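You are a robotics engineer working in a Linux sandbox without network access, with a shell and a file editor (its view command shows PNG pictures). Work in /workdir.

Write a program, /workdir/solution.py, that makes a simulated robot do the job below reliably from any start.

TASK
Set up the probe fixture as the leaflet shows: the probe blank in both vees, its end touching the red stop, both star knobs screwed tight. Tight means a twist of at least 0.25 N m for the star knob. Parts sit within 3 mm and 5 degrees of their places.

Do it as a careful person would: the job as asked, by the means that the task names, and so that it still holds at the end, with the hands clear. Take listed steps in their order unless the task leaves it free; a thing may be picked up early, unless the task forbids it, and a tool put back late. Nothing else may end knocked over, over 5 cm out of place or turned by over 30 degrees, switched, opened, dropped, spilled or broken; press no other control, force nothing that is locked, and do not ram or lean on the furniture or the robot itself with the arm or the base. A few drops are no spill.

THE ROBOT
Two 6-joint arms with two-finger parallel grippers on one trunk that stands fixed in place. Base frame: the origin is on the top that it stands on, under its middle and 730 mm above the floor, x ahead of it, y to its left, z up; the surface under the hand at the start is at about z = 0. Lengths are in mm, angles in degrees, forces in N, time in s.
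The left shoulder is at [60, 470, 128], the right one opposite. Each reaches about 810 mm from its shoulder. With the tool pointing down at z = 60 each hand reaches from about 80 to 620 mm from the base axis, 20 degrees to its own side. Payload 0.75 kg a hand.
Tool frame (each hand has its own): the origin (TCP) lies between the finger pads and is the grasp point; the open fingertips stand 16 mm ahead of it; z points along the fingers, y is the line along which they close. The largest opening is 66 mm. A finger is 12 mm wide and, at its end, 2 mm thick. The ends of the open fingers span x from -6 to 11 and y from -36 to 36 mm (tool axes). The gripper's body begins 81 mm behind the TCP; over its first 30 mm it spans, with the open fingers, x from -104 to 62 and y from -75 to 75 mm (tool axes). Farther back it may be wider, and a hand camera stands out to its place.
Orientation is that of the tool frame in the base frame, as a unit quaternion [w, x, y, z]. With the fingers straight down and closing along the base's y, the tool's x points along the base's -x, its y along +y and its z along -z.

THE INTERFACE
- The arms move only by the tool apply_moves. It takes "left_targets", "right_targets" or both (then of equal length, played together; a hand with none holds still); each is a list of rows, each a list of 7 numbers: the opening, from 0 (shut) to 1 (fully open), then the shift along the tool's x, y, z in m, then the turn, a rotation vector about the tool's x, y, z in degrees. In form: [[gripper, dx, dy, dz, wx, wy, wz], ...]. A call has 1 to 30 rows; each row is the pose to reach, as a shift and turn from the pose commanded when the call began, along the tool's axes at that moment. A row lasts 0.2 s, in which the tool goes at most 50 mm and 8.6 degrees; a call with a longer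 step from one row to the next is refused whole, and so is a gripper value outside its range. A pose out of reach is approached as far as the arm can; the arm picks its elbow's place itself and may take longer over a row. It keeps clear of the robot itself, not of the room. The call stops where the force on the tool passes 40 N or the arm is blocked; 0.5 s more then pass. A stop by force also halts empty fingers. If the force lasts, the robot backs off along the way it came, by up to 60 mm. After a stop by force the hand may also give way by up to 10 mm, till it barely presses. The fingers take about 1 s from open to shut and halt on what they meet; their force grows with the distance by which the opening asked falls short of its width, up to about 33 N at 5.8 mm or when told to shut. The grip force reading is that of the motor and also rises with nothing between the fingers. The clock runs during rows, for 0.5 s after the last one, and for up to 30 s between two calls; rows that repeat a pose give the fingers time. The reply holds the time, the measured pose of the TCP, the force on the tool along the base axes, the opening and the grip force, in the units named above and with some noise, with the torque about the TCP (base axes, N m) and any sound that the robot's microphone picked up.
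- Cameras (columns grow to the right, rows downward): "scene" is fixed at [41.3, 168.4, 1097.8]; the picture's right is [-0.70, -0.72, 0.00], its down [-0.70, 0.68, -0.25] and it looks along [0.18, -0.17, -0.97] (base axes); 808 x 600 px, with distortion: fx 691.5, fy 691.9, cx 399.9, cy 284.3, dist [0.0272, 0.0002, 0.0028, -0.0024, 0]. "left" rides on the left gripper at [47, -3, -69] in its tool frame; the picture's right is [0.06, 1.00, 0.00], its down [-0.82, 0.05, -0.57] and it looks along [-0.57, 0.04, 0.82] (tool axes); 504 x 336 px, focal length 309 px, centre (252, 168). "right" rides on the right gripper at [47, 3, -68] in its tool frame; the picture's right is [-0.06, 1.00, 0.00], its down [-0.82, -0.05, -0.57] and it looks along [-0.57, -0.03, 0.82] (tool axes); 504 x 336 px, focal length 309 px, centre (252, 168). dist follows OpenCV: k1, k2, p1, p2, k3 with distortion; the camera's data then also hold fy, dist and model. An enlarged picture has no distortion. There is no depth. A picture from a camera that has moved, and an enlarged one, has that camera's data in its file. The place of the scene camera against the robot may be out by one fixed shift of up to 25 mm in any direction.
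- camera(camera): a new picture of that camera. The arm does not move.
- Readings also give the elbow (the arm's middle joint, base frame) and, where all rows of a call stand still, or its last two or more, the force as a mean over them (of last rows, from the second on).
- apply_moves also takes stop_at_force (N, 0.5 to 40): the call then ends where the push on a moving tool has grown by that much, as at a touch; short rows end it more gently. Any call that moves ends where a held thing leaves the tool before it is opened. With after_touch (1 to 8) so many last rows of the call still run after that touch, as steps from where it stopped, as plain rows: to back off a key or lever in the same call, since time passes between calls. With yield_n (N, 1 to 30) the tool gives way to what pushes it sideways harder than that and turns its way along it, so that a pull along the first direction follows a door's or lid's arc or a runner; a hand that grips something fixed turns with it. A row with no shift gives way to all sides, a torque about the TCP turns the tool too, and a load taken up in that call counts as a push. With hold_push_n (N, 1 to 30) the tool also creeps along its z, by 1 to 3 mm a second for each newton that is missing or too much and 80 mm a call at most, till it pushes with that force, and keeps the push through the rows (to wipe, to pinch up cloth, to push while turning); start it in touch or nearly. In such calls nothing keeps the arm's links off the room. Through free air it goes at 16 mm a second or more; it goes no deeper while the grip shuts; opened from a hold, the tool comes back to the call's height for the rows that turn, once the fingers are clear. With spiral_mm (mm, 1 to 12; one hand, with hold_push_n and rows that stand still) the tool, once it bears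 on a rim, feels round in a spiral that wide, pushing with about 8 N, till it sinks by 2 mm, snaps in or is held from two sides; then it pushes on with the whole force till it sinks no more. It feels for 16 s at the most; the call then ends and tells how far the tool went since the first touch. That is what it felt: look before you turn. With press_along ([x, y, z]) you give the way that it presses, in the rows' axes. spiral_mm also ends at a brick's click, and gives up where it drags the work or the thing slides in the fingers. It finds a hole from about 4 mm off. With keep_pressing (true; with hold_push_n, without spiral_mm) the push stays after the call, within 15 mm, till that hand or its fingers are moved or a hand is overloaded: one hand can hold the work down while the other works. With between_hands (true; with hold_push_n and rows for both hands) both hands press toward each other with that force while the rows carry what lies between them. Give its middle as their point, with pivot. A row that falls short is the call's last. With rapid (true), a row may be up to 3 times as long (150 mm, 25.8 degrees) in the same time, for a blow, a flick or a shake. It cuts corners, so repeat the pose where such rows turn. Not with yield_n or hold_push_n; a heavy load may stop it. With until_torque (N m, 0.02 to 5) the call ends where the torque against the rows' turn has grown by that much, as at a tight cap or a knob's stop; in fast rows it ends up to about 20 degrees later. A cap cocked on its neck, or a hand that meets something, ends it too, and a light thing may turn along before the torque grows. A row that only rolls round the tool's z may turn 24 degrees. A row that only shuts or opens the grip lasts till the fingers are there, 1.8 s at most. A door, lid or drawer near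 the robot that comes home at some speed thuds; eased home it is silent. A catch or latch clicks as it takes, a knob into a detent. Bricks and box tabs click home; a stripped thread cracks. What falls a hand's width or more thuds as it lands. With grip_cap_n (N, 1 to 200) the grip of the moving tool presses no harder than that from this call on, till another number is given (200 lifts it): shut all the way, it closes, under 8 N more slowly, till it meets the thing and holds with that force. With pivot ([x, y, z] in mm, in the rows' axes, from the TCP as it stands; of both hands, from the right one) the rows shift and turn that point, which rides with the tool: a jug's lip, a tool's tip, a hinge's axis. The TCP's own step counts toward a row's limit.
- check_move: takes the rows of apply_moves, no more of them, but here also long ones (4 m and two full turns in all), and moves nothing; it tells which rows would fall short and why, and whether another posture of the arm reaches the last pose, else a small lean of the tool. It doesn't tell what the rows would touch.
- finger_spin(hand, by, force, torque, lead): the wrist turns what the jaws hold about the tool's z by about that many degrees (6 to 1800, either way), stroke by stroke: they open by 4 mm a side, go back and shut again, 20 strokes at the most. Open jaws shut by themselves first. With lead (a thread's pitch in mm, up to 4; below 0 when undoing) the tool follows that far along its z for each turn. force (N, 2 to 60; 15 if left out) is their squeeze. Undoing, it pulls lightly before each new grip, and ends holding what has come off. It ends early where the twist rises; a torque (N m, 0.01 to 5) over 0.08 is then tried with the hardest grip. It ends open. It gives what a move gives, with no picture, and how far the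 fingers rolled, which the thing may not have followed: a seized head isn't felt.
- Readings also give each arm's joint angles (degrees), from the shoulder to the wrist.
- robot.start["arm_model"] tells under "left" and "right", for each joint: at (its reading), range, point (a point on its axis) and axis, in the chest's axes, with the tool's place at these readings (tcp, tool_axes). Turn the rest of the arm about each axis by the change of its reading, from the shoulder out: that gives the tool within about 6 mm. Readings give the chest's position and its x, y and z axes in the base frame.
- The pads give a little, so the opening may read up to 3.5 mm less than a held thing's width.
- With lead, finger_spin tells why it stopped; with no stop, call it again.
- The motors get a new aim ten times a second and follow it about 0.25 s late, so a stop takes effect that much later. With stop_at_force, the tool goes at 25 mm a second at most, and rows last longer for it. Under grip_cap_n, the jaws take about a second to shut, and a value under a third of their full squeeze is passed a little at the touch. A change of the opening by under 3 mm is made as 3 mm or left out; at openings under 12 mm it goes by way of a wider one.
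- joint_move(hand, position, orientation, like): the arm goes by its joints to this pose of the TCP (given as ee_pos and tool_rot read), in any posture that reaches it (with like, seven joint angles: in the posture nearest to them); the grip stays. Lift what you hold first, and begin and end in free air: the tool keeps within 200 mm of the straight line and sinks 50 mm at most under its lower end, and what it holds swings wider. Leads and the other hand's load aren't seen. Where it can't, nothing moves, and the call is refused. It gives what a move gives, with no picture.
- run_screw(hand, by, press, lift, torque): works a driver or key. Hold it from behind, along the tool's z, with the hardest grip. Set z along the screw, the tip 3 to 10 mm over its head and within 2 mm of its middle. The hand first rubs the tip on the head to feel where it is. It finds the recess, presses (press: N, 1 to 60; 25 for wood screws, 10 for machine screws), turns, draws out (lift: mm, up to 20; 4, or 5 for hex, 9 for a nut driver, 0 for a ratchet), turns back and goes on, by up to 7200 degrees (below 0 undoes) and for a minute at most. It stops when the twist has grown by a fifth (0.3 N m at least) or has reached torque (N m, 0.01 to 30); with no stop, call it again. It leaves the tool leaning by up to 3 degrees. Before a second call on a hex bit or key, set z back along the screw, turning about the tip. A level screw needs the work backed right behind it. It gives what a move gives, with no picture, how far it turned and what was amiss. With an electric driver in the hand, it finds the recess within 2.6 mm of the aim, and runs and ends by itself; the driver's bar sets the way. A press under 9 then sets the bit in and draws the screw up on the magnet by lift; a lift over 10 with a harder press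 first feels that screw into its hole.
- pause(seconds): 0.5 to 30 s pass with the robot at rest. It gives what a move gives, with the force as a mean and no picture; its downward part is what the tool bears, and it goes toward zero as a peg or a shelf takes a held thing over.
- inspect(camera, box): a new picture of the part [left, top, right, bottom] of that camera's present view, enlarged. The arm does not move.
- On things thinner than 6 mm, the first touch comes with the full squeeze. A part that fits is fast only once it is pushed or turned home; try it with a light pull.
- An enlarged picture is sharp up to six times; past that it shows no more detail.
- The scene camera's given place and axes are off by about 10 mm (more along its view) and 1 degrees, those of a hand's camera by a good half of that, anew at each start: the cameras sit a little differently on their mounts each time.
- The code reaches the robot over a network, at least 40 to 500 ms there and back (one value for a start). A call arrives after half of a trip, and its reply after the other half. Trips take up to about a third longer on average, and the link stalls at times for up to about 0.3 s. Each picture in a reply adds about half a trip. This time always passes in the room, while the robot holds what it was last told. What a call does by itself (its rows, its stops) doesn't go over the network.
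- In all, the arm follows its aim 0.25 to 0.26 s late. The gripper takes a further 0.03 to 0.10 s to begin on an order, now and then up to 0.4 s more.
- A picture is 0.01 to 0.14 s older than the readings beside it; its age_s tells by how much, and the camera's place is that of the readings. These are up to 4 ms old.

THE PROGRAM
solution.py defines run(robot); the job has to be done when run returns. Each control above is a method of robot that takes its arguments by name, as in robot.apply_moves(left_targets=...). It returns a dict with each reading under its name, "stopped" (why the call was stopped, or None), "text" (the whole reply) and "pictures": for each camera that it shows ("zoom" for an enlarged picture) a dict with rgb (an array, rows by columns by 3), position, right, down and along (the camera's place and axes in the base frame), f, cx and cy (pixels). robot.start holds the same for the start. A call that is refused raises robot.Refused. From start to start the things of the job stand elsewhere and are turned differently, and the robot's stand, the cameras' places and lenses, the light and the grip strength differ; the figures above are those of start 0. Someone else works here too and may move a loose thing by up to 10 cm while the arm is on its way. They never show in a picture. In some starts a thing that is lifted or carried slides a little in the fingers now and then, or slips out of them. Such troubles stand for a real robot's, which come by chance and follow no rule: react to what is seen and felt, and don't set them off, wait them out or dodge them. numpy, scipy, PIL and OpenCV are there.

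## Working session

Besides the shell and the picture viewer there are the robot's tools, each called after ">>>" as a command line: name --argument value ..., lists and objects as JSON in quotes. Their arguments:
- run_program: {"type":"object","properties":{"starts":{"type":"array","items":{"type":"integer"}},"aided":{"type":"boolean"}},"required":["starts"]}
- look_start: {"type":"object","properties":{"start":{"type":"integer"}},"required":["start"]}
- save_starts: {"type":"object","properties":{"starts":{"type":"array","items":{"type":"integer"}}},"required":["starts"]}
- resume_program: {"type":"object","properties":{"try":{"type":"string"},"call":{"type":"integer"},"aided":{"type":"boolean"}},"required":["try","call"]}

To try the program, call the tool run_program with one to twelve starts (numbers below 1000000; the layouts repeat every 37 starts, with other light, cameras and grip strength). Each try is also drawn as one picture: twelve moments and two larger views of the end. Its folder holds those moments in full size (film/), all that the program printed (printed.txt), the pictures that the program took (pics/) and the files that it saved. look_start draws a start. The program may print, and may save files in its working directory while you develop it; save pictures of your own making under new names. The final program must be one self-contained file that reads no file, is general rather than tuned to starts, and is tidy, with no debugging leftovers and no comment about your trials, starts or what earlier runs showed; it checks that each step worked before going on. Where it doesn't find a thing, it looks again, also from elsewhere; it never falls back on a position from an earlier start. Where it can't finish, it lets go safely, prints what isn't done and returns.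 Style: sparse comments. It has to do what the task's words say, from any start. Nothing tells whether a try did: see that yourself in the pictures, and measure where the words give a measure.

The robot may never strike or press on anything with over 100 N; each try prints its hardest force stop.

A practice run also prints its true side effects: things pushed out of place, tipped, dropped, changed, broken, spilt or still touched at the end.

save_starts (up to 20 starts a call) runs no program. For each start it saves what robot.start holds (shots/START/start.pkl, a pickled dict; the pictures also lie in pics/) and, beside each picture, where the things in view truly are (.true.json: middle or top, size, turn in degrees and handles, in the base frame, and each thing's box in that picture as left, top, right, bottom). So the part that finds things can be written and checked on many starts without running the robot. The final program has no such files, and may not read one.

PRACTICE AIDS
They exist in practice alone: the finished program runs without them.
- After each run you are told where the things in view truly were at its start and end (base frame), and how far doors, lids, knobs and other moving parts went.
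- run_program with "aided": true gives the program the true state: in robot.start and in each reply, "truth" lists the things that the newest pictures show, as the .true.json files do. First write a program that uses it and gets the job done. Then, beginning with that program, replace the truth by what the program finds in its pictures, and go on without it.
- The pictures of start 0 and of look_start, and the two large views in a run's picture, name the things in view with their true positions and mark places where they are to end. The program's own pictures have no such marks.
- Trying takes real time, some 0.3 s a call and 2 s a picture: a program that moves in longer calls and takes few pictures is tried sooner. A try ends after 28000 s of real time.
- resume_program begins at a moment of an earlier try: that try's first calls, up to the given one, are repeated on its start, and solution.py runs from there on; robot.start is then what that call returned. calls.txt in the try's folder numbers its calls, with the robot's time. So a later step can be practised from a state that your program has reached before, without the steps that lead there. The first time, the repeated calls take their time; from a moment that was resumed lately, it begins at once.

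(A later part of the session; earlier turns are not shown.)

```bash
cd /workdir && cat src/j_job.py
```

```text
STOP_SHORT, KNOB_PITCH, KNOB_TORQUE = 7.0, 1.25, 0.4


class Load:
    """A part in the fingers: its pose in tool axes, and the likeness by which the grasp was planned."""

    def __init__(self, part, T, likeness, width):
        self.part, self.kind, self.T, self.likeness, self.width = part, part.kind, T, likeness, width

    @property
    def holds(self):
        return inv(self.T @ self.likeness)[None], np.array([self.width]), np.zeros(1)


class Job(Scene):
    def gauge(self, arm):
        """Measures the part in the fingers, where it may have slid."""
        load, shape = arm.held, arm.held.kind.shape
        if arm.width < load.width - 5:
            raise Mishap(f"the {load.kind.name} left the fingers")
        view = arm.look(apply(arm.pose @ load.T, shape.centre), min(2.2 * shape.radius + 10, 100))
        view.set_pose(arm.rig.mount)
        prior = information(0.7, 1.5, 0.7, 1.2, 0.4, 1.2)
        poses = [fit_pose(shape, load.T, [view], (2, 1.2, 0.8, 0.5), prior)]
        search, spread = Search(load.kind, [view]), np.array([0, 1, 0, 1, 0, 1])
        d = self.random.normal(0, [1, 14, 1, 4, 1, 4], (1500, 6)) * spread
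        R, p = search.as_guesses(load.T)
        poses += [fit_pose(shape, T, [view], (1, 0.6), prior) for T in search.refine(turns(d[:, :3]) @ R, p + d[:, 3:], 10, spread)]
        shares = np.array([support(shape, T, [view])[0] for T in poses])
        best = (shares - 0.1 * (np.arange(len(poses)) > 0)).argmax()
        log('  gauge', best, shares, apply(poses[best], load.kind.point) - apply(load.T, load.kind.point), rotvec(poses[best][:3, :3] @ load.T[:3, :3].T), 'w %.1f' % arm.width)  #D
        note_fit(load.kind, poses[best], [view], self.bare, load.T)  #D
        if shares[best] > 0.25:
            load.T = poses[best]
        elif arm.width < max(load.width - 4, 0.8):
            raise Mishap(f"the {load.kind.name} is not in the fingers")

    def come_near(self, arm, part, tool, offset):
        """Travels to an offset from a tool pose; a pose that proves out of reach is shunned for that part."""
        try:
            self.travel(arm, shifted(tool, offset))
            arm.check_reach(tool)
        except OutOfReach:
            part.shunned.append((arm, tool))
            raise

    def reach_for(self, arm, part, tool, width):
        """Brings the open fingers round a part."""
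        kind, terrain, grasp = part.kind, self.terrain(part), inv(part.T) @ tool
        arm.grip = min(opening_for(terrain, tool, width) / FULL_WIDTH, 1)
        self.come_near(arm, part, tool, 40 * retreat(tool))
        views, part.views = part.views, []
        for height in (40, 14):
            views = views + [arm.look(part.centre, min(2 * kind.shape.radius + 20, 110))]
            T = fitted(kind, part.T, views, terrain)
            share = support(kind.shape, T, views[-1:], terrain.hides)[0]
            log('  near', height, apply(T, kind.shape.centre) - part.centre, 'share %.2f' % share)  #D
            note_fit(kind, T, views, terrain, part.T)  #D
            if share < 0.25 and height == 40:
                raise Mishap(f"the {kind.name} is no longer where it was")
            part.T, tool = T, T @ grasp
            if height == 40:
                arm.place(shifted(tool, 24 * retreat(tool)), pace=12)
                arm.place(shifted(tool, 14 * retreat(tool)))
        arm.place(shifted(tool, 5 * retreat(tool)), free=False)
        short = arm.place(tool, free=False)[2]
        log('  at grasp', apply(arm.pose, FINGERTIP) - apply(tool, FINGERTIP), 'opening %.0f' % (arm.grip * 66))  #D
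        if abs(short) > 1.3:
            extra = np.clip(short, 0, 3)
            short = arm.place(shifted(tool, -extra * UP), free=False)[2] - extra
            log('  at grasp', apply(arm.pose, FINGERTIP) - apply(tool, FINGERTIP))  #D
        if short > 2.5:
            part.shunned.append((arm, tool))
            raise Mishap(f"the fingers met something beside the {kind.name}")

    def grip(self, arm, part, grasp, tool):
        kind, width = part.kind, part.kind.widths[grasp]
        likeness = inv(part.T) @ tool @ inv(kind.grasps[grasp])
        self.reach_for(arm, part, tool, width)
        arm.open_to(0)
        T = inv(arm.pose) @ part.T
        pinch, across = apply(T @ likeness, kind.pinches[grasp]), (T @ likeness @ kind.grasps[grasp])[:3, 1]
        log('  shut w %.1f' % arm.width, 'off %.1f' % pinch[1], np.degrees(np.cross(across, [0, 1, 0])))  #D
        if not width - 5 < arm.width < width + 3:
            part.shunned.append((arm, tool))
            raise Mishap(f"the fingers did not close on the {kind.name} as they should")
        arm.hold(Load(part, nudged(T, np.r_[np.degrees(np.cross(across, [0, 1, 0])), 0, -pinch[1], 0], pinch), likeness, width))

    def release(self, arm):
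        """Opens just wide enough and draws the fingers up."""
        load = arm.held
        load.part.T = arm.pose @ load.T
        arm.hold(None)
        arm.open_to(opening_for(self.terrain(load.part), arm.pose, load.width))
        arm.slide(shifted(arm.pose, 45 * retreat(arm.pose)), 12)

    def hover(self, arm, goal, rise):
        """Carries the load to above a goal; returns the likeness of the goal that suits the arm."""
        load = arm.held
        for _ in range(3):
            station = Station([arm], self.terrain(), load.part, goal, load.holds)
            if np.isfinite(station.costs[0, 0]):
                with contextlib.suppress(OutOfReach):
                    self.come_near(arm, load.part, station.tools[0, 0], rise * UP)
                    return inv(goal) @ station.tools[0, 0] @ load.T
        raise Mishap(f"the {load.kind.name} cannot be put down as it is held")

    def set_down(self, arm, goal):
        goal = goal @ self.hover(arm, goal, 25)
        self.gauge(arm)
        tool, point = goal @ inv(arm.held.T), apply(arm.held.T, arm.held.kind.shape.centre)
        for height in (12, 4):
            arm.place(shifted(tool, height * UP), point)
        short = arm.place(shifted(tool, -0.6 * UP), point, 3, False)[2] - 0.6
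        log('  set down', short, arm.reply[arm.side + '_ft_force'])  #D
        if short > 0.8:
            short = arm.place(shifted(tool, -(1 + min(short, 2)) * UP), point, 3, False)
            log('  set down', short, arm.reply[arm.side + '_ft_force'])  #D
        self.release(arm)

    def engage(self, arm, goal):
        """Lowers the load a little way onto its mate, feeling round for it; returns where it went in."""
        load, kind = arm.held, arm.held.kind
        for k, offset in enumerate([np.zeros(3)] * 2 + [2 * heading(a) for a in (0, 180, 60, 240, 120, 300)]):
            if k < 2 or k % 2 == 0:
                self.gauge(arm)
            tool, point = shifted(goal, offset) @ inv(load.T), apply(load.T, kind.point)
            for _ in range(3):
                arm.place(shifted(tool, (kind.entry + 10) * UP), point)
                error = arm.place(shifted(tool, (kind.entry + 3) * UP), point)
                log('  over', error)  #D
                if np.hypot(*error[:2]) < 1.2:
                    break
            depth = max(kind.entry - 4, 0)
            for extra in (0, 2):
                error = arm.place(shifted(tool, (depth - extra) * UP), point, 3, False)
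                log('  in', k, error - extra * UP, arm.reply[arm.side + '_ft_force'])  #D
                if error[2] - extra < 2:
                    return shifted(goal, offset)
            arm.slide(shifted(arm.pose, 16 * UP), 8)
        raise Mishap(f"the {kind.name} would not go in")

    def insert(self, arm, seat):
        """Carries the load to its seat and lowers it home, with a slight twist where it sticks."""
        load, kind = arm.held, arm.held.kind
        for looks in (1, 1, 1, 0):
            likeness = self.hover(arm, self.plate.T @ seat, kind.entry + 20)
            if not looks or self.check_plate(arm, arm.look()):
                break
        goal = self.engage(arm, self.plate.T @ seat @ likeness)
        point = apply(load.T, kind.point)
        for turn in (0, 2.5, -2.5, 5, -5):
            tool = nudged(goal, np.r_[turn * UP, 0, 0, 0], apply(goal, kind.point)) @ inv(load.T)
            for height in (10, 5, -1):
                if apply(arm.pose, point)[2] - apply(tool, point)[2] > height + 2.5 or height < 0:
                    error = arm.place(shifted(tool, height * UP), point, 5, False)
                    log('  down', turn, height, error, arm.reply[arm.side + '_ft_force'])  #D
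                    if error[2] > 2.8:
                        break
            if error[2] <= 2.8:
                break
            arm.place(shifted(arm.pose, 3 * UP), point, 3, False)
        if kind is BLANK:
            self.push_to_stop(arm)
        self.release(arm)

    def push_to_stop(self, arm):
        """Slides the held blank along the vees; tells whether the hand was held back."""
        start, way = arm.pose, self.plate.T[:3, 0]
        for length in range(4, 23, 3):
            behind = -arm.place(shifted(start, length * way + 0.3 * UP), pace=2, free=False) @ way
            log('  pushed', length, '%.1f' % behind, arm.reply[arm.side + '_ft_force'])  #D
            if behind > 3.5:
                return True
        return False

    def measure_seated(self, arm, part, seat):
        """Looks at a part on its mate; returns how far it is from sitting right, or infinity if it is not there."""
        kind, terrain, span = part.kind, self.terrain(part), min(2 * part.kind.shape.radius + 25, 110)
        goal = self.plate.T @ seat
        goal = goal @ min(kind.likenesses, key=lambda L: np.linalg.norm(goal @ L - part.T))
        views, part.views = [arm.look(apply(goal, kind.shape.centre), span)], []
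        for _ in range(2):
            views += self.circle(arm, apply(goal, kind.shape.centre), 140, 1, span, views)
            spins = spun(42)[:6] if kind is KNOB else [frame()]
            trials = [shifted(goal @ L, height * UP) for height in np.arange(0, kind.entry + 10 * (kind is KNOB) + 1, 2.0) for L in spins]
            trials.sort(key=lambda T: -support(kind.shape, T, views, terrain.hides)[0])
            trials = [fit_pose(kind.shape, T, views, (1.5, 1, 0.6), information(1, 1, 3, 1, 1, 1.5), terrain.hides) for T in trials[:5] + [goal]]
            shares = [support(kind.shape, T, views, terrain.hides)[0] for T in trials]
            T = trials[int(np.argmax(shares))]
            off, tilt = apply(T, kind.point) - apply(goal, kind.point), np.linalg.norm(rotvec(T[:3, :3] @ goal[:3, :3].T)[:2])
            log('  seated', kind.name, off, 'tilt %.1f' % tilt, np.array(shares))  #D
            note_fit(kind, T, views, terrain, goal)  #D
            if max(shares) > 0.35:
                part.T, part.views = T, views
                return max(off[2], np.hypot(*off[:2]) - 1.5 - 4 * (kind is BLANK), tilt - 2.5)
        return np.inf

    def install(self, kind, seat):
        """Brings a loose part to a seat, or a step nearer to it; returns the part once it sits there."""
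        part = self.locate(kind)
        aim = shifted(seat, [-STOP_SHORT * (kind is BLANK), 0, 0])
        goal = self.plate.T @ aim
        part.favour -= 0.4
        arm, grasp, tool, target = plan_transfer(self.arms, self.terrain(part), self.mat, part, goal)
        self.grip(arm, part, grasp, tool)
        part.favour = 1
        arm.slide(shifted(arm.pose, 50 * UP), 12)
        self.gauge(arm)
        if target is not goal:
            return self.set_down(arm, target)
        self.insert(arm, aim)
        if self.measure_seated(arm, part, seat) < (4 if kind is KNOB else 1.8):
            part.seat, part.views, part.shunned = seat, [], []
            return part

    def seated(self, kind):
        return [part for part in self.parts if part.kind is kind and part.seat is not None]

    def gap_to_stop(self, blank):
        """Measures the blank's end where it shows against the red of the stop."""
        (stop,), line = self.seated(STOP), self.plate.T @ blank.seat
        point = apply(line, [0, 0, BLANK_LENGTH])
        views = self.circle(self.nearest_arm(point), point, 130, 2, 36, facing=line[:3, 2])
        stop.T = fit_pose(STOP.shape, stop.T, views, (1, 0.6, 0.4), information(0.5, 0.5, 1, 1, 1, 0.5), self.terrain(stop).hides)
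        line = fit_pose(BLANK.shape, line, views, (1, 0.6, 0.4), information(0.1, 0.1, 0.1, 0.7, 0.7, 0.3), self.terrain(blank).hides)
        gaps = []
        for view in views:
            axis = apply(line, np.arange(BLANK_LENGTH - 12, BLANK_LENGTH + 3, 0.1)[:, None] * UP)
            across = unit(np.cross(view.eye - point, line[:3, 2]))
            strip = axis + 2 * np.cross(line[:3, 2], across) + np.linspace(-0.7, 0.7, 5)[:, None, None] * across
            red = is_red(view.tones(view.project(strip))).mean(0)
            end = axis[np.argmin(np.cumsum(red - 0.5))]
            gaps.append(np.linalg.norm((end - apply(stop.T, [0, 0, 33]))[:2]) - STOP_RADIUS - BLANK_CHAMFER)
        log('gap', np.array(gaps), [round(float(unit(point - view.eye) @ line[:3, 2]), 2) for view in views])  #D
        note_fit(BLANK, line, views, self.bare, stop.T)  #D
        return np.mean(gaps)

    def butt(self, blank):
        """Tells whether the blank's end touches the stop, after a push if it is not seen to."""
        if abs(self.gap_to_stop(blank)) < 0.8:
            return True
        station = Station(self.arms, self.terrain(blank), blank, blank.T, (BLANK.grasps, BLANK.widths, BLANK.flaws))
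        a, grasp = np.unravel_index(station.costs.argmin(), station.costs.shape)
        if not np.isfinite(station.costs[a, grasp]):
            return False
        arm = self.arms[a]
        blank.views = self.circle(arm, blank.centre, 140, 1, 70)
        self.grip(arm, blank, grasp, station.tools[a, grasp])
        try:
            return self.push_to_stop(arm)
        finally:
            self.release(arm)

    def spinning_pose(self, knob):
        """The arm and the tool pose, along the knob's axis, that leave most room for the strokes."""
        terrain, best = self.terrain(knob), (np.inf,)
        for arm in self.arms:
            out = azimuth(knob.centre - arm.chain.shoulder)
            for lean in (0, 3, 6):
                axes = [rot(-lean * heading(out + 90)) @ tool_axes(out + yaw) for yaw in range(0, 360, 15)]
                tools = np.array([frame(R, apply(knob.T, [0, 0, 12]) - 16 * R[:, 2]) for R in axes])
                crowding = np.minimum(crowding_cost(terrain, shifted(tools, -8 * UP), np.full(len(tools), 50.0)), 10)
                cost = posture_cost(arm, tools) + ndimage.uniform_filter1d(crowding, 13, mode="wrap") + lean / 2
                cost += (arm.rig.rough_joints(tools)[:, 5] / 120) ** 2 + 2 * sum(other is arm for other, _ in knob.shunned)
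                best = min(best, (cost.min(), arm, tools[cost.argmin()]), key=lambda choice: choice[0])
        if not np.isfinite(best[0]):
            raise Unfinished("a star knob is out of reach for turning")
        log('tighten', best[1].side, '%.2f' % best[0], best[1].rig.rough_joints(best[2]))  #D
        return best[1:]

    def spin(self, arm):
        """Screws in the knob between the fingers; tells whether the twist rose twice with no more turning between."""
        crept, stood = 0.0, False
        for _ in range(8):
            height = arm.pose[2, 3]
            arm.take(arm.robot.finger_spin(hand=arm.side, by=900, force=25, lead=KNOB_PITCH, torque=KNOB_TORQUE))
            rolled, stop = arm.reply["fingers rolled"], arm.reply["stopped"]
            crept += height - arm.pose[2, 3] - rolled / 360 * KNOB_PITCH
            log('  spin', rolled, arm.reply['strokes'], stop and stop[:40], 'crept %.1f' % crept, 'w %.1f' % arm.width, arm.q)  #D
            if abs(crept) > 5 or stop and "torque" not in stop:
                break
            if stop and stood and rolled < 45:
                return True
            stood = bool(stop)
        return False

    def tighten(self, knob):
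        arm, tool = self.spinning_pose(knob)
        knob.views = knob.views or self.circle(arm, knob.centre, 140, 1, 70)
        self.reach_for(arm, knob, tool, 39)
        tight = self.spin(arm)
        arm.open_to(max(arm.width, 58))
        arm.rebase()
        arm.slide(shifted(arm.pose, 45 * UP), 12)
        return self.measure_seated(arm, knob, shifted(knob.seat, (KNOB_SEAT - THREAD_START) * UP)) < 1.5 and tight

    def recover(self, arm):
        """Sets down what the arm still holds and lifts it clear."""
        for _ in range(3):
            with contextlib.suppress(Mishap):
                load = arm.held
                if load and arm.width > max(load.width - 5, 0.8):
                    arm.slide(shifted(arm.pose, 35 * UP), 10, False)
                    self.gauge(arm)
                    stations = relay_stations([arm], self.terrain(), self.mat, load.part, load.holds)
                    stations.append(Station([arm], self.terrain(), load.part, load.part.T, load.holds, 12))
                    self.set_down(arm, min(stations, key=lambda station: station.costs[0, 0] + station.toll).T)
                break
        if arm.held:
            part, T = arm.held.part, arm.pose @ arm.held.T
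            part.T = shifted(T, (self.bare.floor[self.bare.cells(T[:3, 3])] - part.kind.lowest(T)) * UP)
            arm.hold(None)
        with contextlib.suppress(Mishap):
            if arm.grip == 0:
                arm.open_to(arm.width + 12)
            if apply(arm.pose, FINGERTIP)[2] < 100:
                arm.slide(shifted(arm.pose, 40 * retreat(arm.pose)), 12, False)

    def persist(self, tries, step, *details):
        """Repeats a step until it has worked; after a mishap the hand is freed and things are looked at anew."""
        trouble = "the step did not work"
        for _ in range(tries):
            try:
                if result := step(*details):
                    return result
            except (Mishap, self.arms[0].robot.Refused) as mishap:
                log('MISHAP', mishap)  #D
                trouble = str(mishap)
                for part in self.parts:
                    part.views = []
                if self.busy:
                    self.recover(self.busy)
        raise Unfinished(trouble)


def run(robot):
    robot = Rec(robot)  #D
    job = Job(robot)
    left = [f"{kind.name} {k + 1} of {len(kind.seats)}" for kind in STEPS for k in range(len(kind.seats))]
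    try:
        job.survey()
        for kind in STEPS:
            if kind in (STRAP, KNOB):
                job.persist(4, job.butt, *job.seated(BLANK))
            for seat in kind.seats:
                part = job.persist(16, job.install, kind, seat)
                if kind is KNOB:
                    job.persist(6, job.tighten, part)
                left.pop(0)
        print("The probe fixture is set up.")
    except (Unfinished, Mishap, robot.Refused) as reason:
        print(f"Stopped: {reason}. Not done: {', '.join(left)}.")
    for arm in job.arms:
        with contextlib.suppress(Mishap, robot.Refused):
            job.recover(arm)
            job.park(arm)
    finish()  #D
```

```bash
cd /workdir && cat src/h_motion.py src/i_scene.py
```

```text
FINGER_HULL = np.array([(x0 + (x1 - x0) * u, y, z)
                        for x0, x1, y0, y1, z in ((-1.6, 8.4, 0, 1.6, 16), (-3, 9.2, 0.4, 3.4, 12), (-5.2, 10.4, 1, 6, 6), (-8, 12, 1.8, 9.6, -2),
                                                  (-11.7, 14, 2.8, 14, -12), (-16, 16.4, 4, 19.5, -24), (-22, 20, 5, 27, -40), (-32, 32, 6, 42, -60))
                        for u in np.linspace(0, 1, 5) for y in (y0, (y0 + y1) / 2, y1)])
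BODY_HULL = np.array([(x, y, -81) for x in np.linspace(-104, 62, 9) for y in np.linspace(-75, 75, 8)]
                     + [(x, y, -125) for x in (-104, -20, 66) for y in (-75, 0, 75)]
                     + [(x, y, z) for x, z in ((34, -72), (60, -60)) for y in (-22, 0, 22)]
                     + [(x, y, -220) for x in (-55, 55) for y in (-55, 55)])
SELF_PROBES = np.array([(0, 38, -42), (0, -38, -42), (0, 0, -120)], float)
SIGHT_LINE = unit([-0.36, 0, 0.93])
WALL_ROOM, LEEWAY = 68.0, (14, 11, 8, 6)


def elbow_room(arm, poses):
    """Roughly how far the gripper is from where the robot stops to spare its own base and mast."""
    X = SELF_PROBES @ np.swapaxes(poses[..., :3, :3], -1, -2) + poses[..., None, :3, 3]
    d = X - arm.chain.shoulder * [1, 1, 0] - np.minimum(X[..., 2:], [[25], [25], [150]]) * UP
    return np.minimum((np.linalg.norm(d, axis=-1) - [148, 148, 160]).min(-1), np.linalg.norm(X[..., :2], axis=-1).min(-1) - 125)


def posture_cost(arm, poses):
    """How awkward each pose is for the arm; infinite where it cannot be taken."""
    q = arm.rig.rough_joints(poses)
    margin, overhang, room = arm.chain.margin(q), arm.chain.overhang(q), elbow_room(arm, poses)
    tilt = np.degrees(np.arccos(np.clip(-poses[..., 2, 2], -1, 1)))
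    cost = (tilt / 35) ** 2 + 2 * ramp(margin, 16, 3) ** 2 + ramp(overhang, 40, WALL_ROOM) + (q[..., 5] / 400) ** 2 + 3 * ramp(room, 28, -10)
    return np.where((margin > 3) & (overhang < WALL_ROOM) & (tilt < 58) & (room > -10), cost, np.inf)


def crowding_cost(terrain, poses, openings):
    """How near the gripper comes to other things; infinite where it would touch them."""
    R, p = poses[:, :3, :3].transpose(0, 2, 1), poses[:, None, :3, 3]
    half = FINGER_HULL + np.minimum(openings, FULL_WIDTH)[:, None, None] * [0, 0.5, 0]
    F, B = np.concatenate([half, half * [1, -1, 1]], 1) @ R + p, BODY_HULL @ R + p
    tight, near, loose = ((F[..., 2] - terrain.under(F, margin)).min(1) for margin in (0, 2, 6))
    body = (B[..., 2] - terrain.under(B, 12)).min(1)
    cost = 0.6 * ramp(tight, 2.5, 0.5) + 2.5 * (near < 0.1) + 0.8 * (loose < 0.1) + 1.5 * ramp(body, 12, 1)
    return np.where((tight > 0.1) & (body > 1) & (np.abs(B[..., 1]).max(1) < 600), cost, np.inf)


def retreat(poses):
    """The way up that keeps the open fingers beside the part."""
    y = poses[..., :3, 1]
    way = UP - y * y[..., 2:]
    return way / (np.linalg.norm(way, axis=-1, keepdims=True) + 1e-9)


def approach_cost(terrain, poses, openings):
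    return np.maximum(crowding_cost(terrain, poses, openings), crowding_cost(terrain, shifted(poses, 12 * retreat(poses)), openings))


def opening_for(terrain, tool, width):
    """As wide as the room beside the part allows."""
    openings = width + np.array(LEEWAY, float)
    cost = approach_cost(terrain, np.array([tool] * len(LEEWAY)), openings) + 0.3 * np.arange(len(LEEWAY))
    return openings[cost.argmin() if np.isfinite(cost).any() else -1]


def tool_costs(arm, terrain, poses, widths, rise, tried=48):
    """Cost of gripper poses (rows: grasps, columns: likenesses) that are come to from so far above."""
    cost = np.full(poses.shape[:2], np.inf)
    upright = (poses[..., 2, 2] < -0.53) & (np.abs(poses[..., 2, 1]) < 0.62)
    at = poses[upright]
    cost[upright] = posture_cost(arm, at) + 0.3 * posture_cost(arm, shifted(at, UP * rise)) + 12 * at[:, 2, 1] ** 2
    np.put_along_axis(cost, cost.argsort(1)[:, tried:], np.inf, 1)
    i, j = np.nonzero(np.isfinite(cost))
    for k in range(0, len(i), 200):
        some = i[k:k + 200], j[k:k + 200]
        cost[some] += approach_cost(terrain, poses[some], widths[some[0]] + LEEWAY[-1])
    return cost


class Station:
    """A pose of a part, with each arm's best cost and tool pose there for every grasp."""

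    def __init__(self, arms, terrain, part, T, holds, toll=0.0):
        self.T, self.toll = T, toll
        grasps, widths, flaws = holds
        poses = (part.kind.levelled(T) @ part.kind.likenesses)[None] @ grasps[:, None]
        costs = np.array([tool_costs(arm, terrain, poses, widths, 45, 2 if toll else 48) for arm in arms])
        for arm, tool in part.shunned:
            alike = (np.einsum("...ij,ij", poses[..., :3, :3], tool[:3, :3]) > 2.9) & (np.linalg.norm(poses[..., :3, 3] - tool[:3, 3], axis=-1) < 15)
            costs += 6 * alike * np.array([other is arm for other in arms])[:, None, None]
        self.costs = costs.min(2) + flaws / 2
        self.tools = poses[np.arange(len(poses)), costs.argmin(2)]


def relay_stations(arms, terrain, mat, part, holds):
    """Ways to set a part down on the bare mat."""
    kind, stations = part.kind, []
    room = cv2.distanceTransform(np.uint8((terrain.height == 0) & (cv2.blur(mat, (3, 3)) > 0.3)), cv2.DIST_L2, 5) * terrain.CELL
    X = terrain.grid()[::5, ::5].reshape(-1, 3)
    X = X[(X[:, 0] > 110) & (X[:, 0] < 520) & (np.abs(X[:, 1]) < 400) & (room[terrain.cells(X)] > min(kind.shape.radius, 30) + 8)]
    tolls = 3 + 2 * ramp(room[terrain.cells(X)], kind.shape.radius + 40, kind.shape.radius)
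    for k in spaced(X, -tolls - np.abs(X[:, 1]) / 400 - np.abs(X[:, 0] - 280) / 800, 60, 10):
        for R, risk in zip(kind.rests, kind.risks):
            for yaw in range(0, 1 if kind.round and abs(R[2, 2]) > 0.99 else 180 if kind in (PIN, BLANK) else 360, 45):
                T = frame(rot([0, 0, yaw]) @ R)
                T = shifted(T, X[k] - apply(T, kind.shape.centre) * [1, 1, 0] - kind.lowest(T) * UP)
                if room[terrain.cells(apply(T, kind.shape.corners))].min() > 8:
                    stations.append(Station(arms, terrain, part, T, holds, tolls[k] + risk))
    return stations


def plan_transfer(arms, terrain, mat, part, seat):
    """The first move of the cheapest way to the seat, by way of the mat if need be: arm, grasp, tool pose and goal."""
    holds = part.kind.grasps, part.kind.widths, part.kind.flaws
    stations = [Station(arms, terrain, part, T, holds) for T in (part.T, seat)]
    if (stations[0].costs + stations[1].costs).min() > 8:
        stations += relay_stations(arms, terrain, mat, part, holds)
    costs = np.array([station.costs.ravel() for station in stations])
    links = np.array([(row + costs).min(1) for row in costs]) + [station.toll for station in stations]
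    left = np.where(np.arange(len(stations)) == 1, 0, np.inf)
    for _ in range(3):
        left[2:] = (links + left).min(1)[2:]
    total = links[0] + left
    if not np.isfinite(total.min()):
        raise Mishap(f"no way was found to bring the {part.kind.name} to its place")
    goal = stations[total.argmin()]
    a, grasp = np.unravel_index((stations[0].costs + goal.costs).argmin(), goal.costs.shape)
    log('plan', part.kind.name, arms[a].side, 'cost %.1f' % total.min(), 'tilts %.0f %.0f' % tuple(angle_between(s.tools[a, grasp][:3, 2], -UP) for s in (stations[0], goal)), 'relay' * (goal is not stations[1]), goal.T[:3, 3])  #D
    return arms[a], grasp, stations[0].tools[a, grasp], goal.T


def raised(arm, T, level):
    """The pose with the fingertips lifted to a level, drawn in if that is out of reach."""
    T = shifted(T, UP * max(0, level - apply(T, FINGERTIP)[2]))
    inward = unit((arm.chain.shoulder - T[:3, 3]) * [1, 1, 0])
    while arm.rig.rough_joints(T)[2] - arm.chain.crook < 14:
        T = shifted(T, 4 * inward)
    return T


def route(arm, terrain, T):
    """Joint vectors that lead the gripper, and what it holds, over everything to T."""
    half = FINGER_HULL[::7] + [0, max(arm.width, arm.grip * FULL_WIDTH) / 2, 0]
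    hull = np.vstack([half, half * [1, -1, 1], BODY_HULL] + ([] if arm.held is None else [apply(arm.held.T, arm.held.kind.shape.skin[::17])]))
    start, best = arm.pose, (-np.inf,)
    for level, detour in ((0, 0), (70, 0), (100, 0), (125, 0), (150, 0), (190, 0), (125, 1), (190, 1)):
        a, b = raised(arm, start, level), raised(arm, T, level)
        stops = [arm.rig.joints_for(a), arm.rig.joints_for(b)]
        if detour:
            stops.insert(1, np.r_[(stops[0][0] + stops[1][0]) / 2, -8, 98, 0, 90, (stops[0][5] + stops[1][5]) / 2])
        line = np.concatenate([np.linspace(p, q, 16) for p, q in zip(stops, stops[1:])])
        poses = np.array([arm.rig.true_pose(q) for q in line])
        X, room = hull @ poses[:, :3, :3].transpose(0, 2, 1) + poses[:, None, :3, 3], elbow_room(arm, poses)
        slack = min((X[..., 2] - terrain.under(X, 14)).min() - 16, WALL_ROOM + 3 - arm.chain.overhang(line).max(),
                    room.min() - min(room[0], room[-1], 25) + 2, 0)
        if slack > best[0]:
            best = slack, a, b, stops
        if slack == 0:
            break
    _, a, b, stops = best
    up = arm.straight(a) if np.linalg.norm(a - start) > 3 else []
    down = arm.straight(T, b) if np.linalg.norm(b - T) > 0.1 else []
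    return up + stops[1:] + down


def viewpoints(arm, terrain, point, distance, count, taken=(), facing=None):
    """Tool poses that show a point from well separated sides, all roughly facing one way if that is given."""
    axes = np.array([tool_axes(yaw, lean) for yaw in range(0, 360, 15) for lean in (-30, -15, -5, 10, 25, 40)])
    poses = np.tile(np.eye(4), (len(axes), 1, 1))
    poses[:, :3, :3], rays = axes, axes @ SIGHT_LINE
    poses[:, :3, 3] = point - rays * distance - axes @ arm.rig.mount[:3, 3]
    cost = 0.4 * posture_cost(arm, poses) + crowding_cost(terrain, shifted(poses, -22 * UP), np.full(len(poses), FULL_WIDTH))
    P = point - rays * np.arange(25, 90, 4)[:, None, None]
    cost += 3 * (P[..., 2] < terrain.under(P, 6)).any(0) + ((rays[:, 2] + 0.86) / 0.14) ** 2 * 0.3 + np.where(elbow_room(arm, poses) > 22, 0, np.inf)
    if facing is not None:
        cost += 12 * ramp(rays @ facing, 0.35, 0.1)
    q, last, chosen, used = arm.rig.rough_joints(poses), arm.q, [], [unit(point - view.eye) for view in taken]
    for _ in range(count):
        total = cost + np.abs(q - last).max(1) / 200 + sum(5 * ramp(np.degrees(np.arccos(np.clip(rays @ ray, -1, 1))), 42, 0) for ray in used)
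        k = total.argmin()
        if np.isfinite(total[k]):
            chosen.append(poses[k])
            used.append(rays[k])
            last = q[k]
    return chosen


SURVEY = [(480, 140, 180, -10), (480, 160, -170, -25), (260, 100, 150, -10), (260, 460, -120, -10), (420, 460, -90, -10), (460, 450, -60, -10),
          (140, 260, -90, -25), (180, 420, 0, -10), (140, 140, 0, -10), (340, 140, 30, -10), (300, 20, 0, -10), (420, 260, 60, -10),
          (460, 300, 90, -10), (260, -20, 90, -25), (180, 140, 90, -10), (380, 380, 150, -10)]
EASIEST_FIRST = [VEE, BLANK, PIN, STOP, SETTER, STRAP, KNOB, POST, WASHER]
LIKELY, SURE = 0.3, 0.42


class Unfinished(Exception):
    """The job cannot be brought to its end."""


class Scene:
    """What the arms have seen of the table, and the ways to see more."""

    def __init__(self, robot):
        self.arms = [Arm(robot, side) for side in ("left", "right")]
        self.calibration = Calibration([arm.rig for arm in self.arms])
        self.boards, self.plate, self.parts, self.busy = [], None, [], None
        self.random = np.random.default_rng(0)
        self.leaflets = [frame(rot([0, 0, -90]), [455, y, 0]) for y in (-110, 150)]
        self.rebuild()

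    def rebuild(self):
        marks = self.boards + [self.plate] * bool(self.plate)
        things = [(shape, mark.T @ T) for mark in marks for shape, T in FURNISHINGS[mark.name]] + [(LEAFLET, T) for T in self.leaflets]
        things += [(shape, frame(p=arm.chain.shoulder * [1, 1, 0])) for arm in self.arms for shape in (ARM_FOOT, ARM_COLUMN)]
        self.bare = Terrain(marks, things + [(POLE, frame())])

    def terrain(self, without=None):
        carried = [arm.held.part for arm in self.arms if arm.held]
        return self.bare.with_parts(part for part in self.parts if part is not without and part not in carried and part.score >= SURE)

    def travel(self, arm, T, rest=2):
        """Moves over the things; the other arm makes room first."""
        if self.busy not in (None, arm):
            self.park(self.busy)
        self.busy = arm
        arm.follow(route(arm, self.terrain(), T), rest=rest)

    def park(self, arm):
        arm.follow(route(arm, self.terrain(), frame(tool_axes(0), [320, 430 * arm.sign, 220])), rest=0)
        self.busy = None

    def sweep(self, arm, scatter=0):
        """Pictures of an arm's half of the table."""
        views, arm.grip = [], 1.0
        for x, y, yaw, lean in SURVEY:
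            dx, dy, turn = self.random.uniform(-scatter, scatter, 3)
            T = frame(tool_axes(yaw * arm.sign + turn, lean), [min(x + dx, 480), min(y + dy, 460) * arm.sign, 195])
            if np.isfinite(posture_cost(arm, T)):
                with contextlib.suppress(Mishap):
                    self.travel(arm, T)
                    views.append(arm.look())
        return views

    def circle(self, arm, point, distance, count, span=None, taken=(), facing=None):
        """Pictures of a point from several sides."""
        views = []
        if not arm.held:
            arm.grip = 1.0
        for T in viewpoints(arm, self.terrain(), point, distance, count, taken, facing):
            with contextlib.suppress(OutOfReach):
                self.travel(arm, T)
            views.append(arm.look(point, span) if span else arm.look())
        if not views:
            raise Mishap("no place was found to look from")
        return views

    def nearest_arm(self, point):
        reach = [abs(np.linalg.norm((point - arm.chain.shoulder)[:2]) - 300) - 150 * (arm is self.busy) for arm in self.arms]
        return self.arms[int(np.argmin(reach))]

    def find_board(self, arm):
        for scatter in (0, 25, 25):
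            views = self.sweep(arm, scatter)
            learn_mat_colour(views)
            board = Landmark(arm.side, BOARD_HALF, BOARD_TOP, is_wood)
            board.search(views, (200, 500), sorted((150 * arm.sign, 450 * arm.sign)), range(-24, 25, 3))
            self.calibration.settle(views, (40, 25, 14, 8, 4, 3), [board])
            log('board', board.place, board.agreement(views))  #D
            if board.agreement(views) > 0.5:
                self.boards.append(board)
                return views
            self.calibration.forget(views)
            arm.rig.set_errors(0 * arm.rig.errors)
        raise Unfinished(f"the {arm.side} board of parts was not found")

    def find_plate(self, views):
        """Finds the plate anew; what is fitted to it moves along."""
        old, plate, terrain = self.plate, plate_mark(), self.terrain()
        if old is None:
            plate.search(views, (150, 470), (-200, 220), range(0, 180, 4))
        else:
            plate.search(views, old.place[0] + [-120, 120], old.place[1] + [-120, 120], old.place[2] + np.arange(-60, 61, 4))
        self.calibration.settle(views, (20, 10, 6), [plate])
        if old is None:
            shades = []
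            for _ in range(2):
                plate.place[2] += 180
                holes = apply(plate.T, np.c_[HOLES, np.full(len(HOLES), PLATE_TOP - 1)])
                shades.append(np.mean(np.concatenate([view.tones(view.project(holes))[view.clear(view.project(holes)), 0] for view in views])))
            plate.place[2] += 180 * (shades[0] < shades[1])
        self.calibration.settle(views, (4, 3, 2), [plate])
        log('plate', plate.place, plate.agreement(views))  #D
        if plate.agreement(views) < 0.4:
            self.calibration.sightings = {key: seen for key, seen in self.calibration.sightings.items() if key[1] is not plate}
            return False
        for part in self.parts:
            if part.seat is not None:
                part.T = plate.T @ inv(old.T) @ part.T
        self.plate = plate
        self.rebuild()
        return True

    def check_plate(self, arm, view):
        """Ties the arm to the plate by one more picture; tells whether the plate was where it had been."""
        cover = self.terrain().hides
        if arm.held:
            view.hide(view.project(apply(arm.pose @ arm.held.T, arm.held.kind.shape.corners)))
        log('  plate agreement %.2f' % self.plate.agreement([view], cover))  #D
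        if self.plate.agreement([view], cover) > 0.45:
            self.calibration.measure([view], 2, [self.plate], cover)
            self.calibration.solve(0.5, 1)
            return True
        for distance in (230, 290):
            views = self.circle(arm, self.plate.T[:3, 3] + PLATE_TOP * UP, distance, 4)
            if self.plate.agreement(views, cover) > 0.6:
                self.calibration.settle(views + [view], (4, 2), [self.plate], cover)
                return False
            if self.find_plate(views):
                return False
        raise Unfinished("the plate was lost from sight")

    def find_fingers(self, arm):
        for point in [self.plate.T[:3, 3]] + [board.T[:3, 3] for board in self.boards if board.name == arm.side] * 2:
            with contextlib.suppress(Mishap):
                views = self.circle(arm, point + PLATE_TOP * UP, 190, 3)
                self.calibration.settle(views, (4, 2), self.boards + [self.plate], self.terrain().hides)
                shots = views[-1:]
                for width in (36, 10):
                    arm.open_to(width)
                    arm.send([arm.aim])
                    shots.append(arm.look())
                misfit = arm.rig.locate_fingers(shots + [arm.look(apply(arm.pose, FINGERTIP), 30)])
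                log('fingers', misfit, (arm.rig.bracket @ inv(arm.rig.mount))[:3, 3])  #D
                if misfit < 0.7:
                    return
        raise Unfinished(f"the {arm.side} camera did not show its fingers clearly")

    def survey(self):
        for arm in self.arms[::-1]:
            arm.rebase()
            with contextlib.suppress(Mishap):
                self.park(arm)
        sweeps = {arm.side: self.find_board(arm) for arm in self.arms}
        views = sweeps["left"] + sweeps["right"]
        for arm in self.arms:
            if self.find_plate(views):
                break
            views += self.sweep(arm, 25)
        if not self.plate:
            raise Unfinished("the plate was not found")
        self.calibration.settle(views, (3, 2), self.boards + [self.plate])
        self.mat = ground_map(views, is_mat)
        self.leaflets = [find_leaflet(self.bare, ground_map(views, is_paper), self.mat)]
        self.rebuild()
        for arm in self.arms[::-1]:
            self.find_fingers(arm)
        for view in views:
            view.refresh()
        X = self.bare.grid()
        for kind in EASIEST_FIRST:
            half = (X[..., 1] * (1 if kind.side == "left" else -1) > 30) & (self.mat < 0.85) & (self.bare.floor < PLATE_TOP)
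            self.spot(kind, sweeps[kind.side], X[half], len(kind.seats))
        for view in views:
            view.gaps = view.plain = None

    def spot(self, kind, views, ground, count):
        """Notes the parts of a kind that some wide pictures suggest."""
        ground = ground[(ground[:, 0] > 50) & (ground[:, 0] < 610) & (np.abs(ground[:, 1]) < 530)]
        found = Search(kind, views, self.terrain(), 0.35).find(ground, 14000)
        known = [part.centre for part in self.parts if part.score >= SURE]
        found = [part for part in found if part.score > LIKELY / 2 and all(np.linalg.norm(part.centre - c) > 7 for c in known)][:count + 2]
        log('spot', kind.name, ' '.join('%s t%.0f s%.2f %s;' % (part.centre.round(), angle_between(part.T[:3, 2], UP), part.score, truth_gap(self, part)) for part in found))  #D
        for part in found[count:]:
            part.score = min(part.score, SURE - 0.01)
        self.parts += found

    def around(self, point, radius):
        X = self.bare.grid()
        return X[np.linalg.norm((X - point)[..., :2], axis=-1) < radius]

    def examine(self, part):
        """Looks closely at a part; tells whether it is there, and if so leaves it measured."""
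        kind, arm = part.kind, self.nearest_arm(part.centre)
        points = apply(part.T, [(0, 0, 25), (0, 0, 174)]) if kind is BLANK else [part.centre]
        views = [view for point in points for view in self.circle(arm, point, 150, 2, min(2 * kind.shape.radius + 40, 120))]
        for more in (True, False):
            search = Search(kind, views, self.terrain(part))
            best = max(search.find(self.around(part.centre, 16), 4000, [part.T]), key=lambda found: found.evidence)
            best = search.judged(fitted(kind, best.T, views, search.terrain))
            log('examine', kind.name, best.centre, 'moved', best.centre - part.centre, 'tilt %.0f score %.2f' % (angle_between(best.T[:3, 2], UP), best.score), truth_gap(self, best))  #D
            note_fit(kind, best.T, views, search.terrain, part.T)  #D
            if not more or best.score < LIKELY / 2 or best.score > 0.55 and best.T[2, 2] > 0.999:
                break
            views += self.circle(arm, best.centre, 140, 1, min(2 * kind.shape.radius + 30, 120), views)
        twins = [other for other in self.parts if other is not part and np.linalg.norm(other.centre - best.centre) < 7]
        if best.score < SURE or any(other.seat is not None for other in twins):
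            return False
        self.parts = [other for other in self.parts if other not in twins or other.kind is not kind]
        part.T, part.score, part.views = best.T, best.score, views
        return True

    def locate(self, kind):
        """A loose part of a kind, measured; the search widens from where one was last seen to the whole table."""
        sweeps = sorted(self.arms, key=lambda arm: arm.side != kind.side) * 2
        for _ in range(30):
            loose = [part for part in self.parts if part.kind is kind and part.seat is None]
            if loose:
                part = max(loose, key=lambda part: part.score + bool(part.views) + part.favour)
                if part.views or self.examine(part):
                    return part
                self.parts.remove(part)
                if part.score >= SURE:
                    views = self.circle(self.nearest_arm(part.centre), part.centre, 250, 5)
                    self.spot(kind, views, self.around(part.centre, 135), 1)
            elif sweeps:
                self.spot(kind, self.sweep(sweeps.pop(0), 25), self.bare.grid().reshape(-1, 3), 1)
            else:
                break
        raise Unfinished(f"a {kind.name} was not found")
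```

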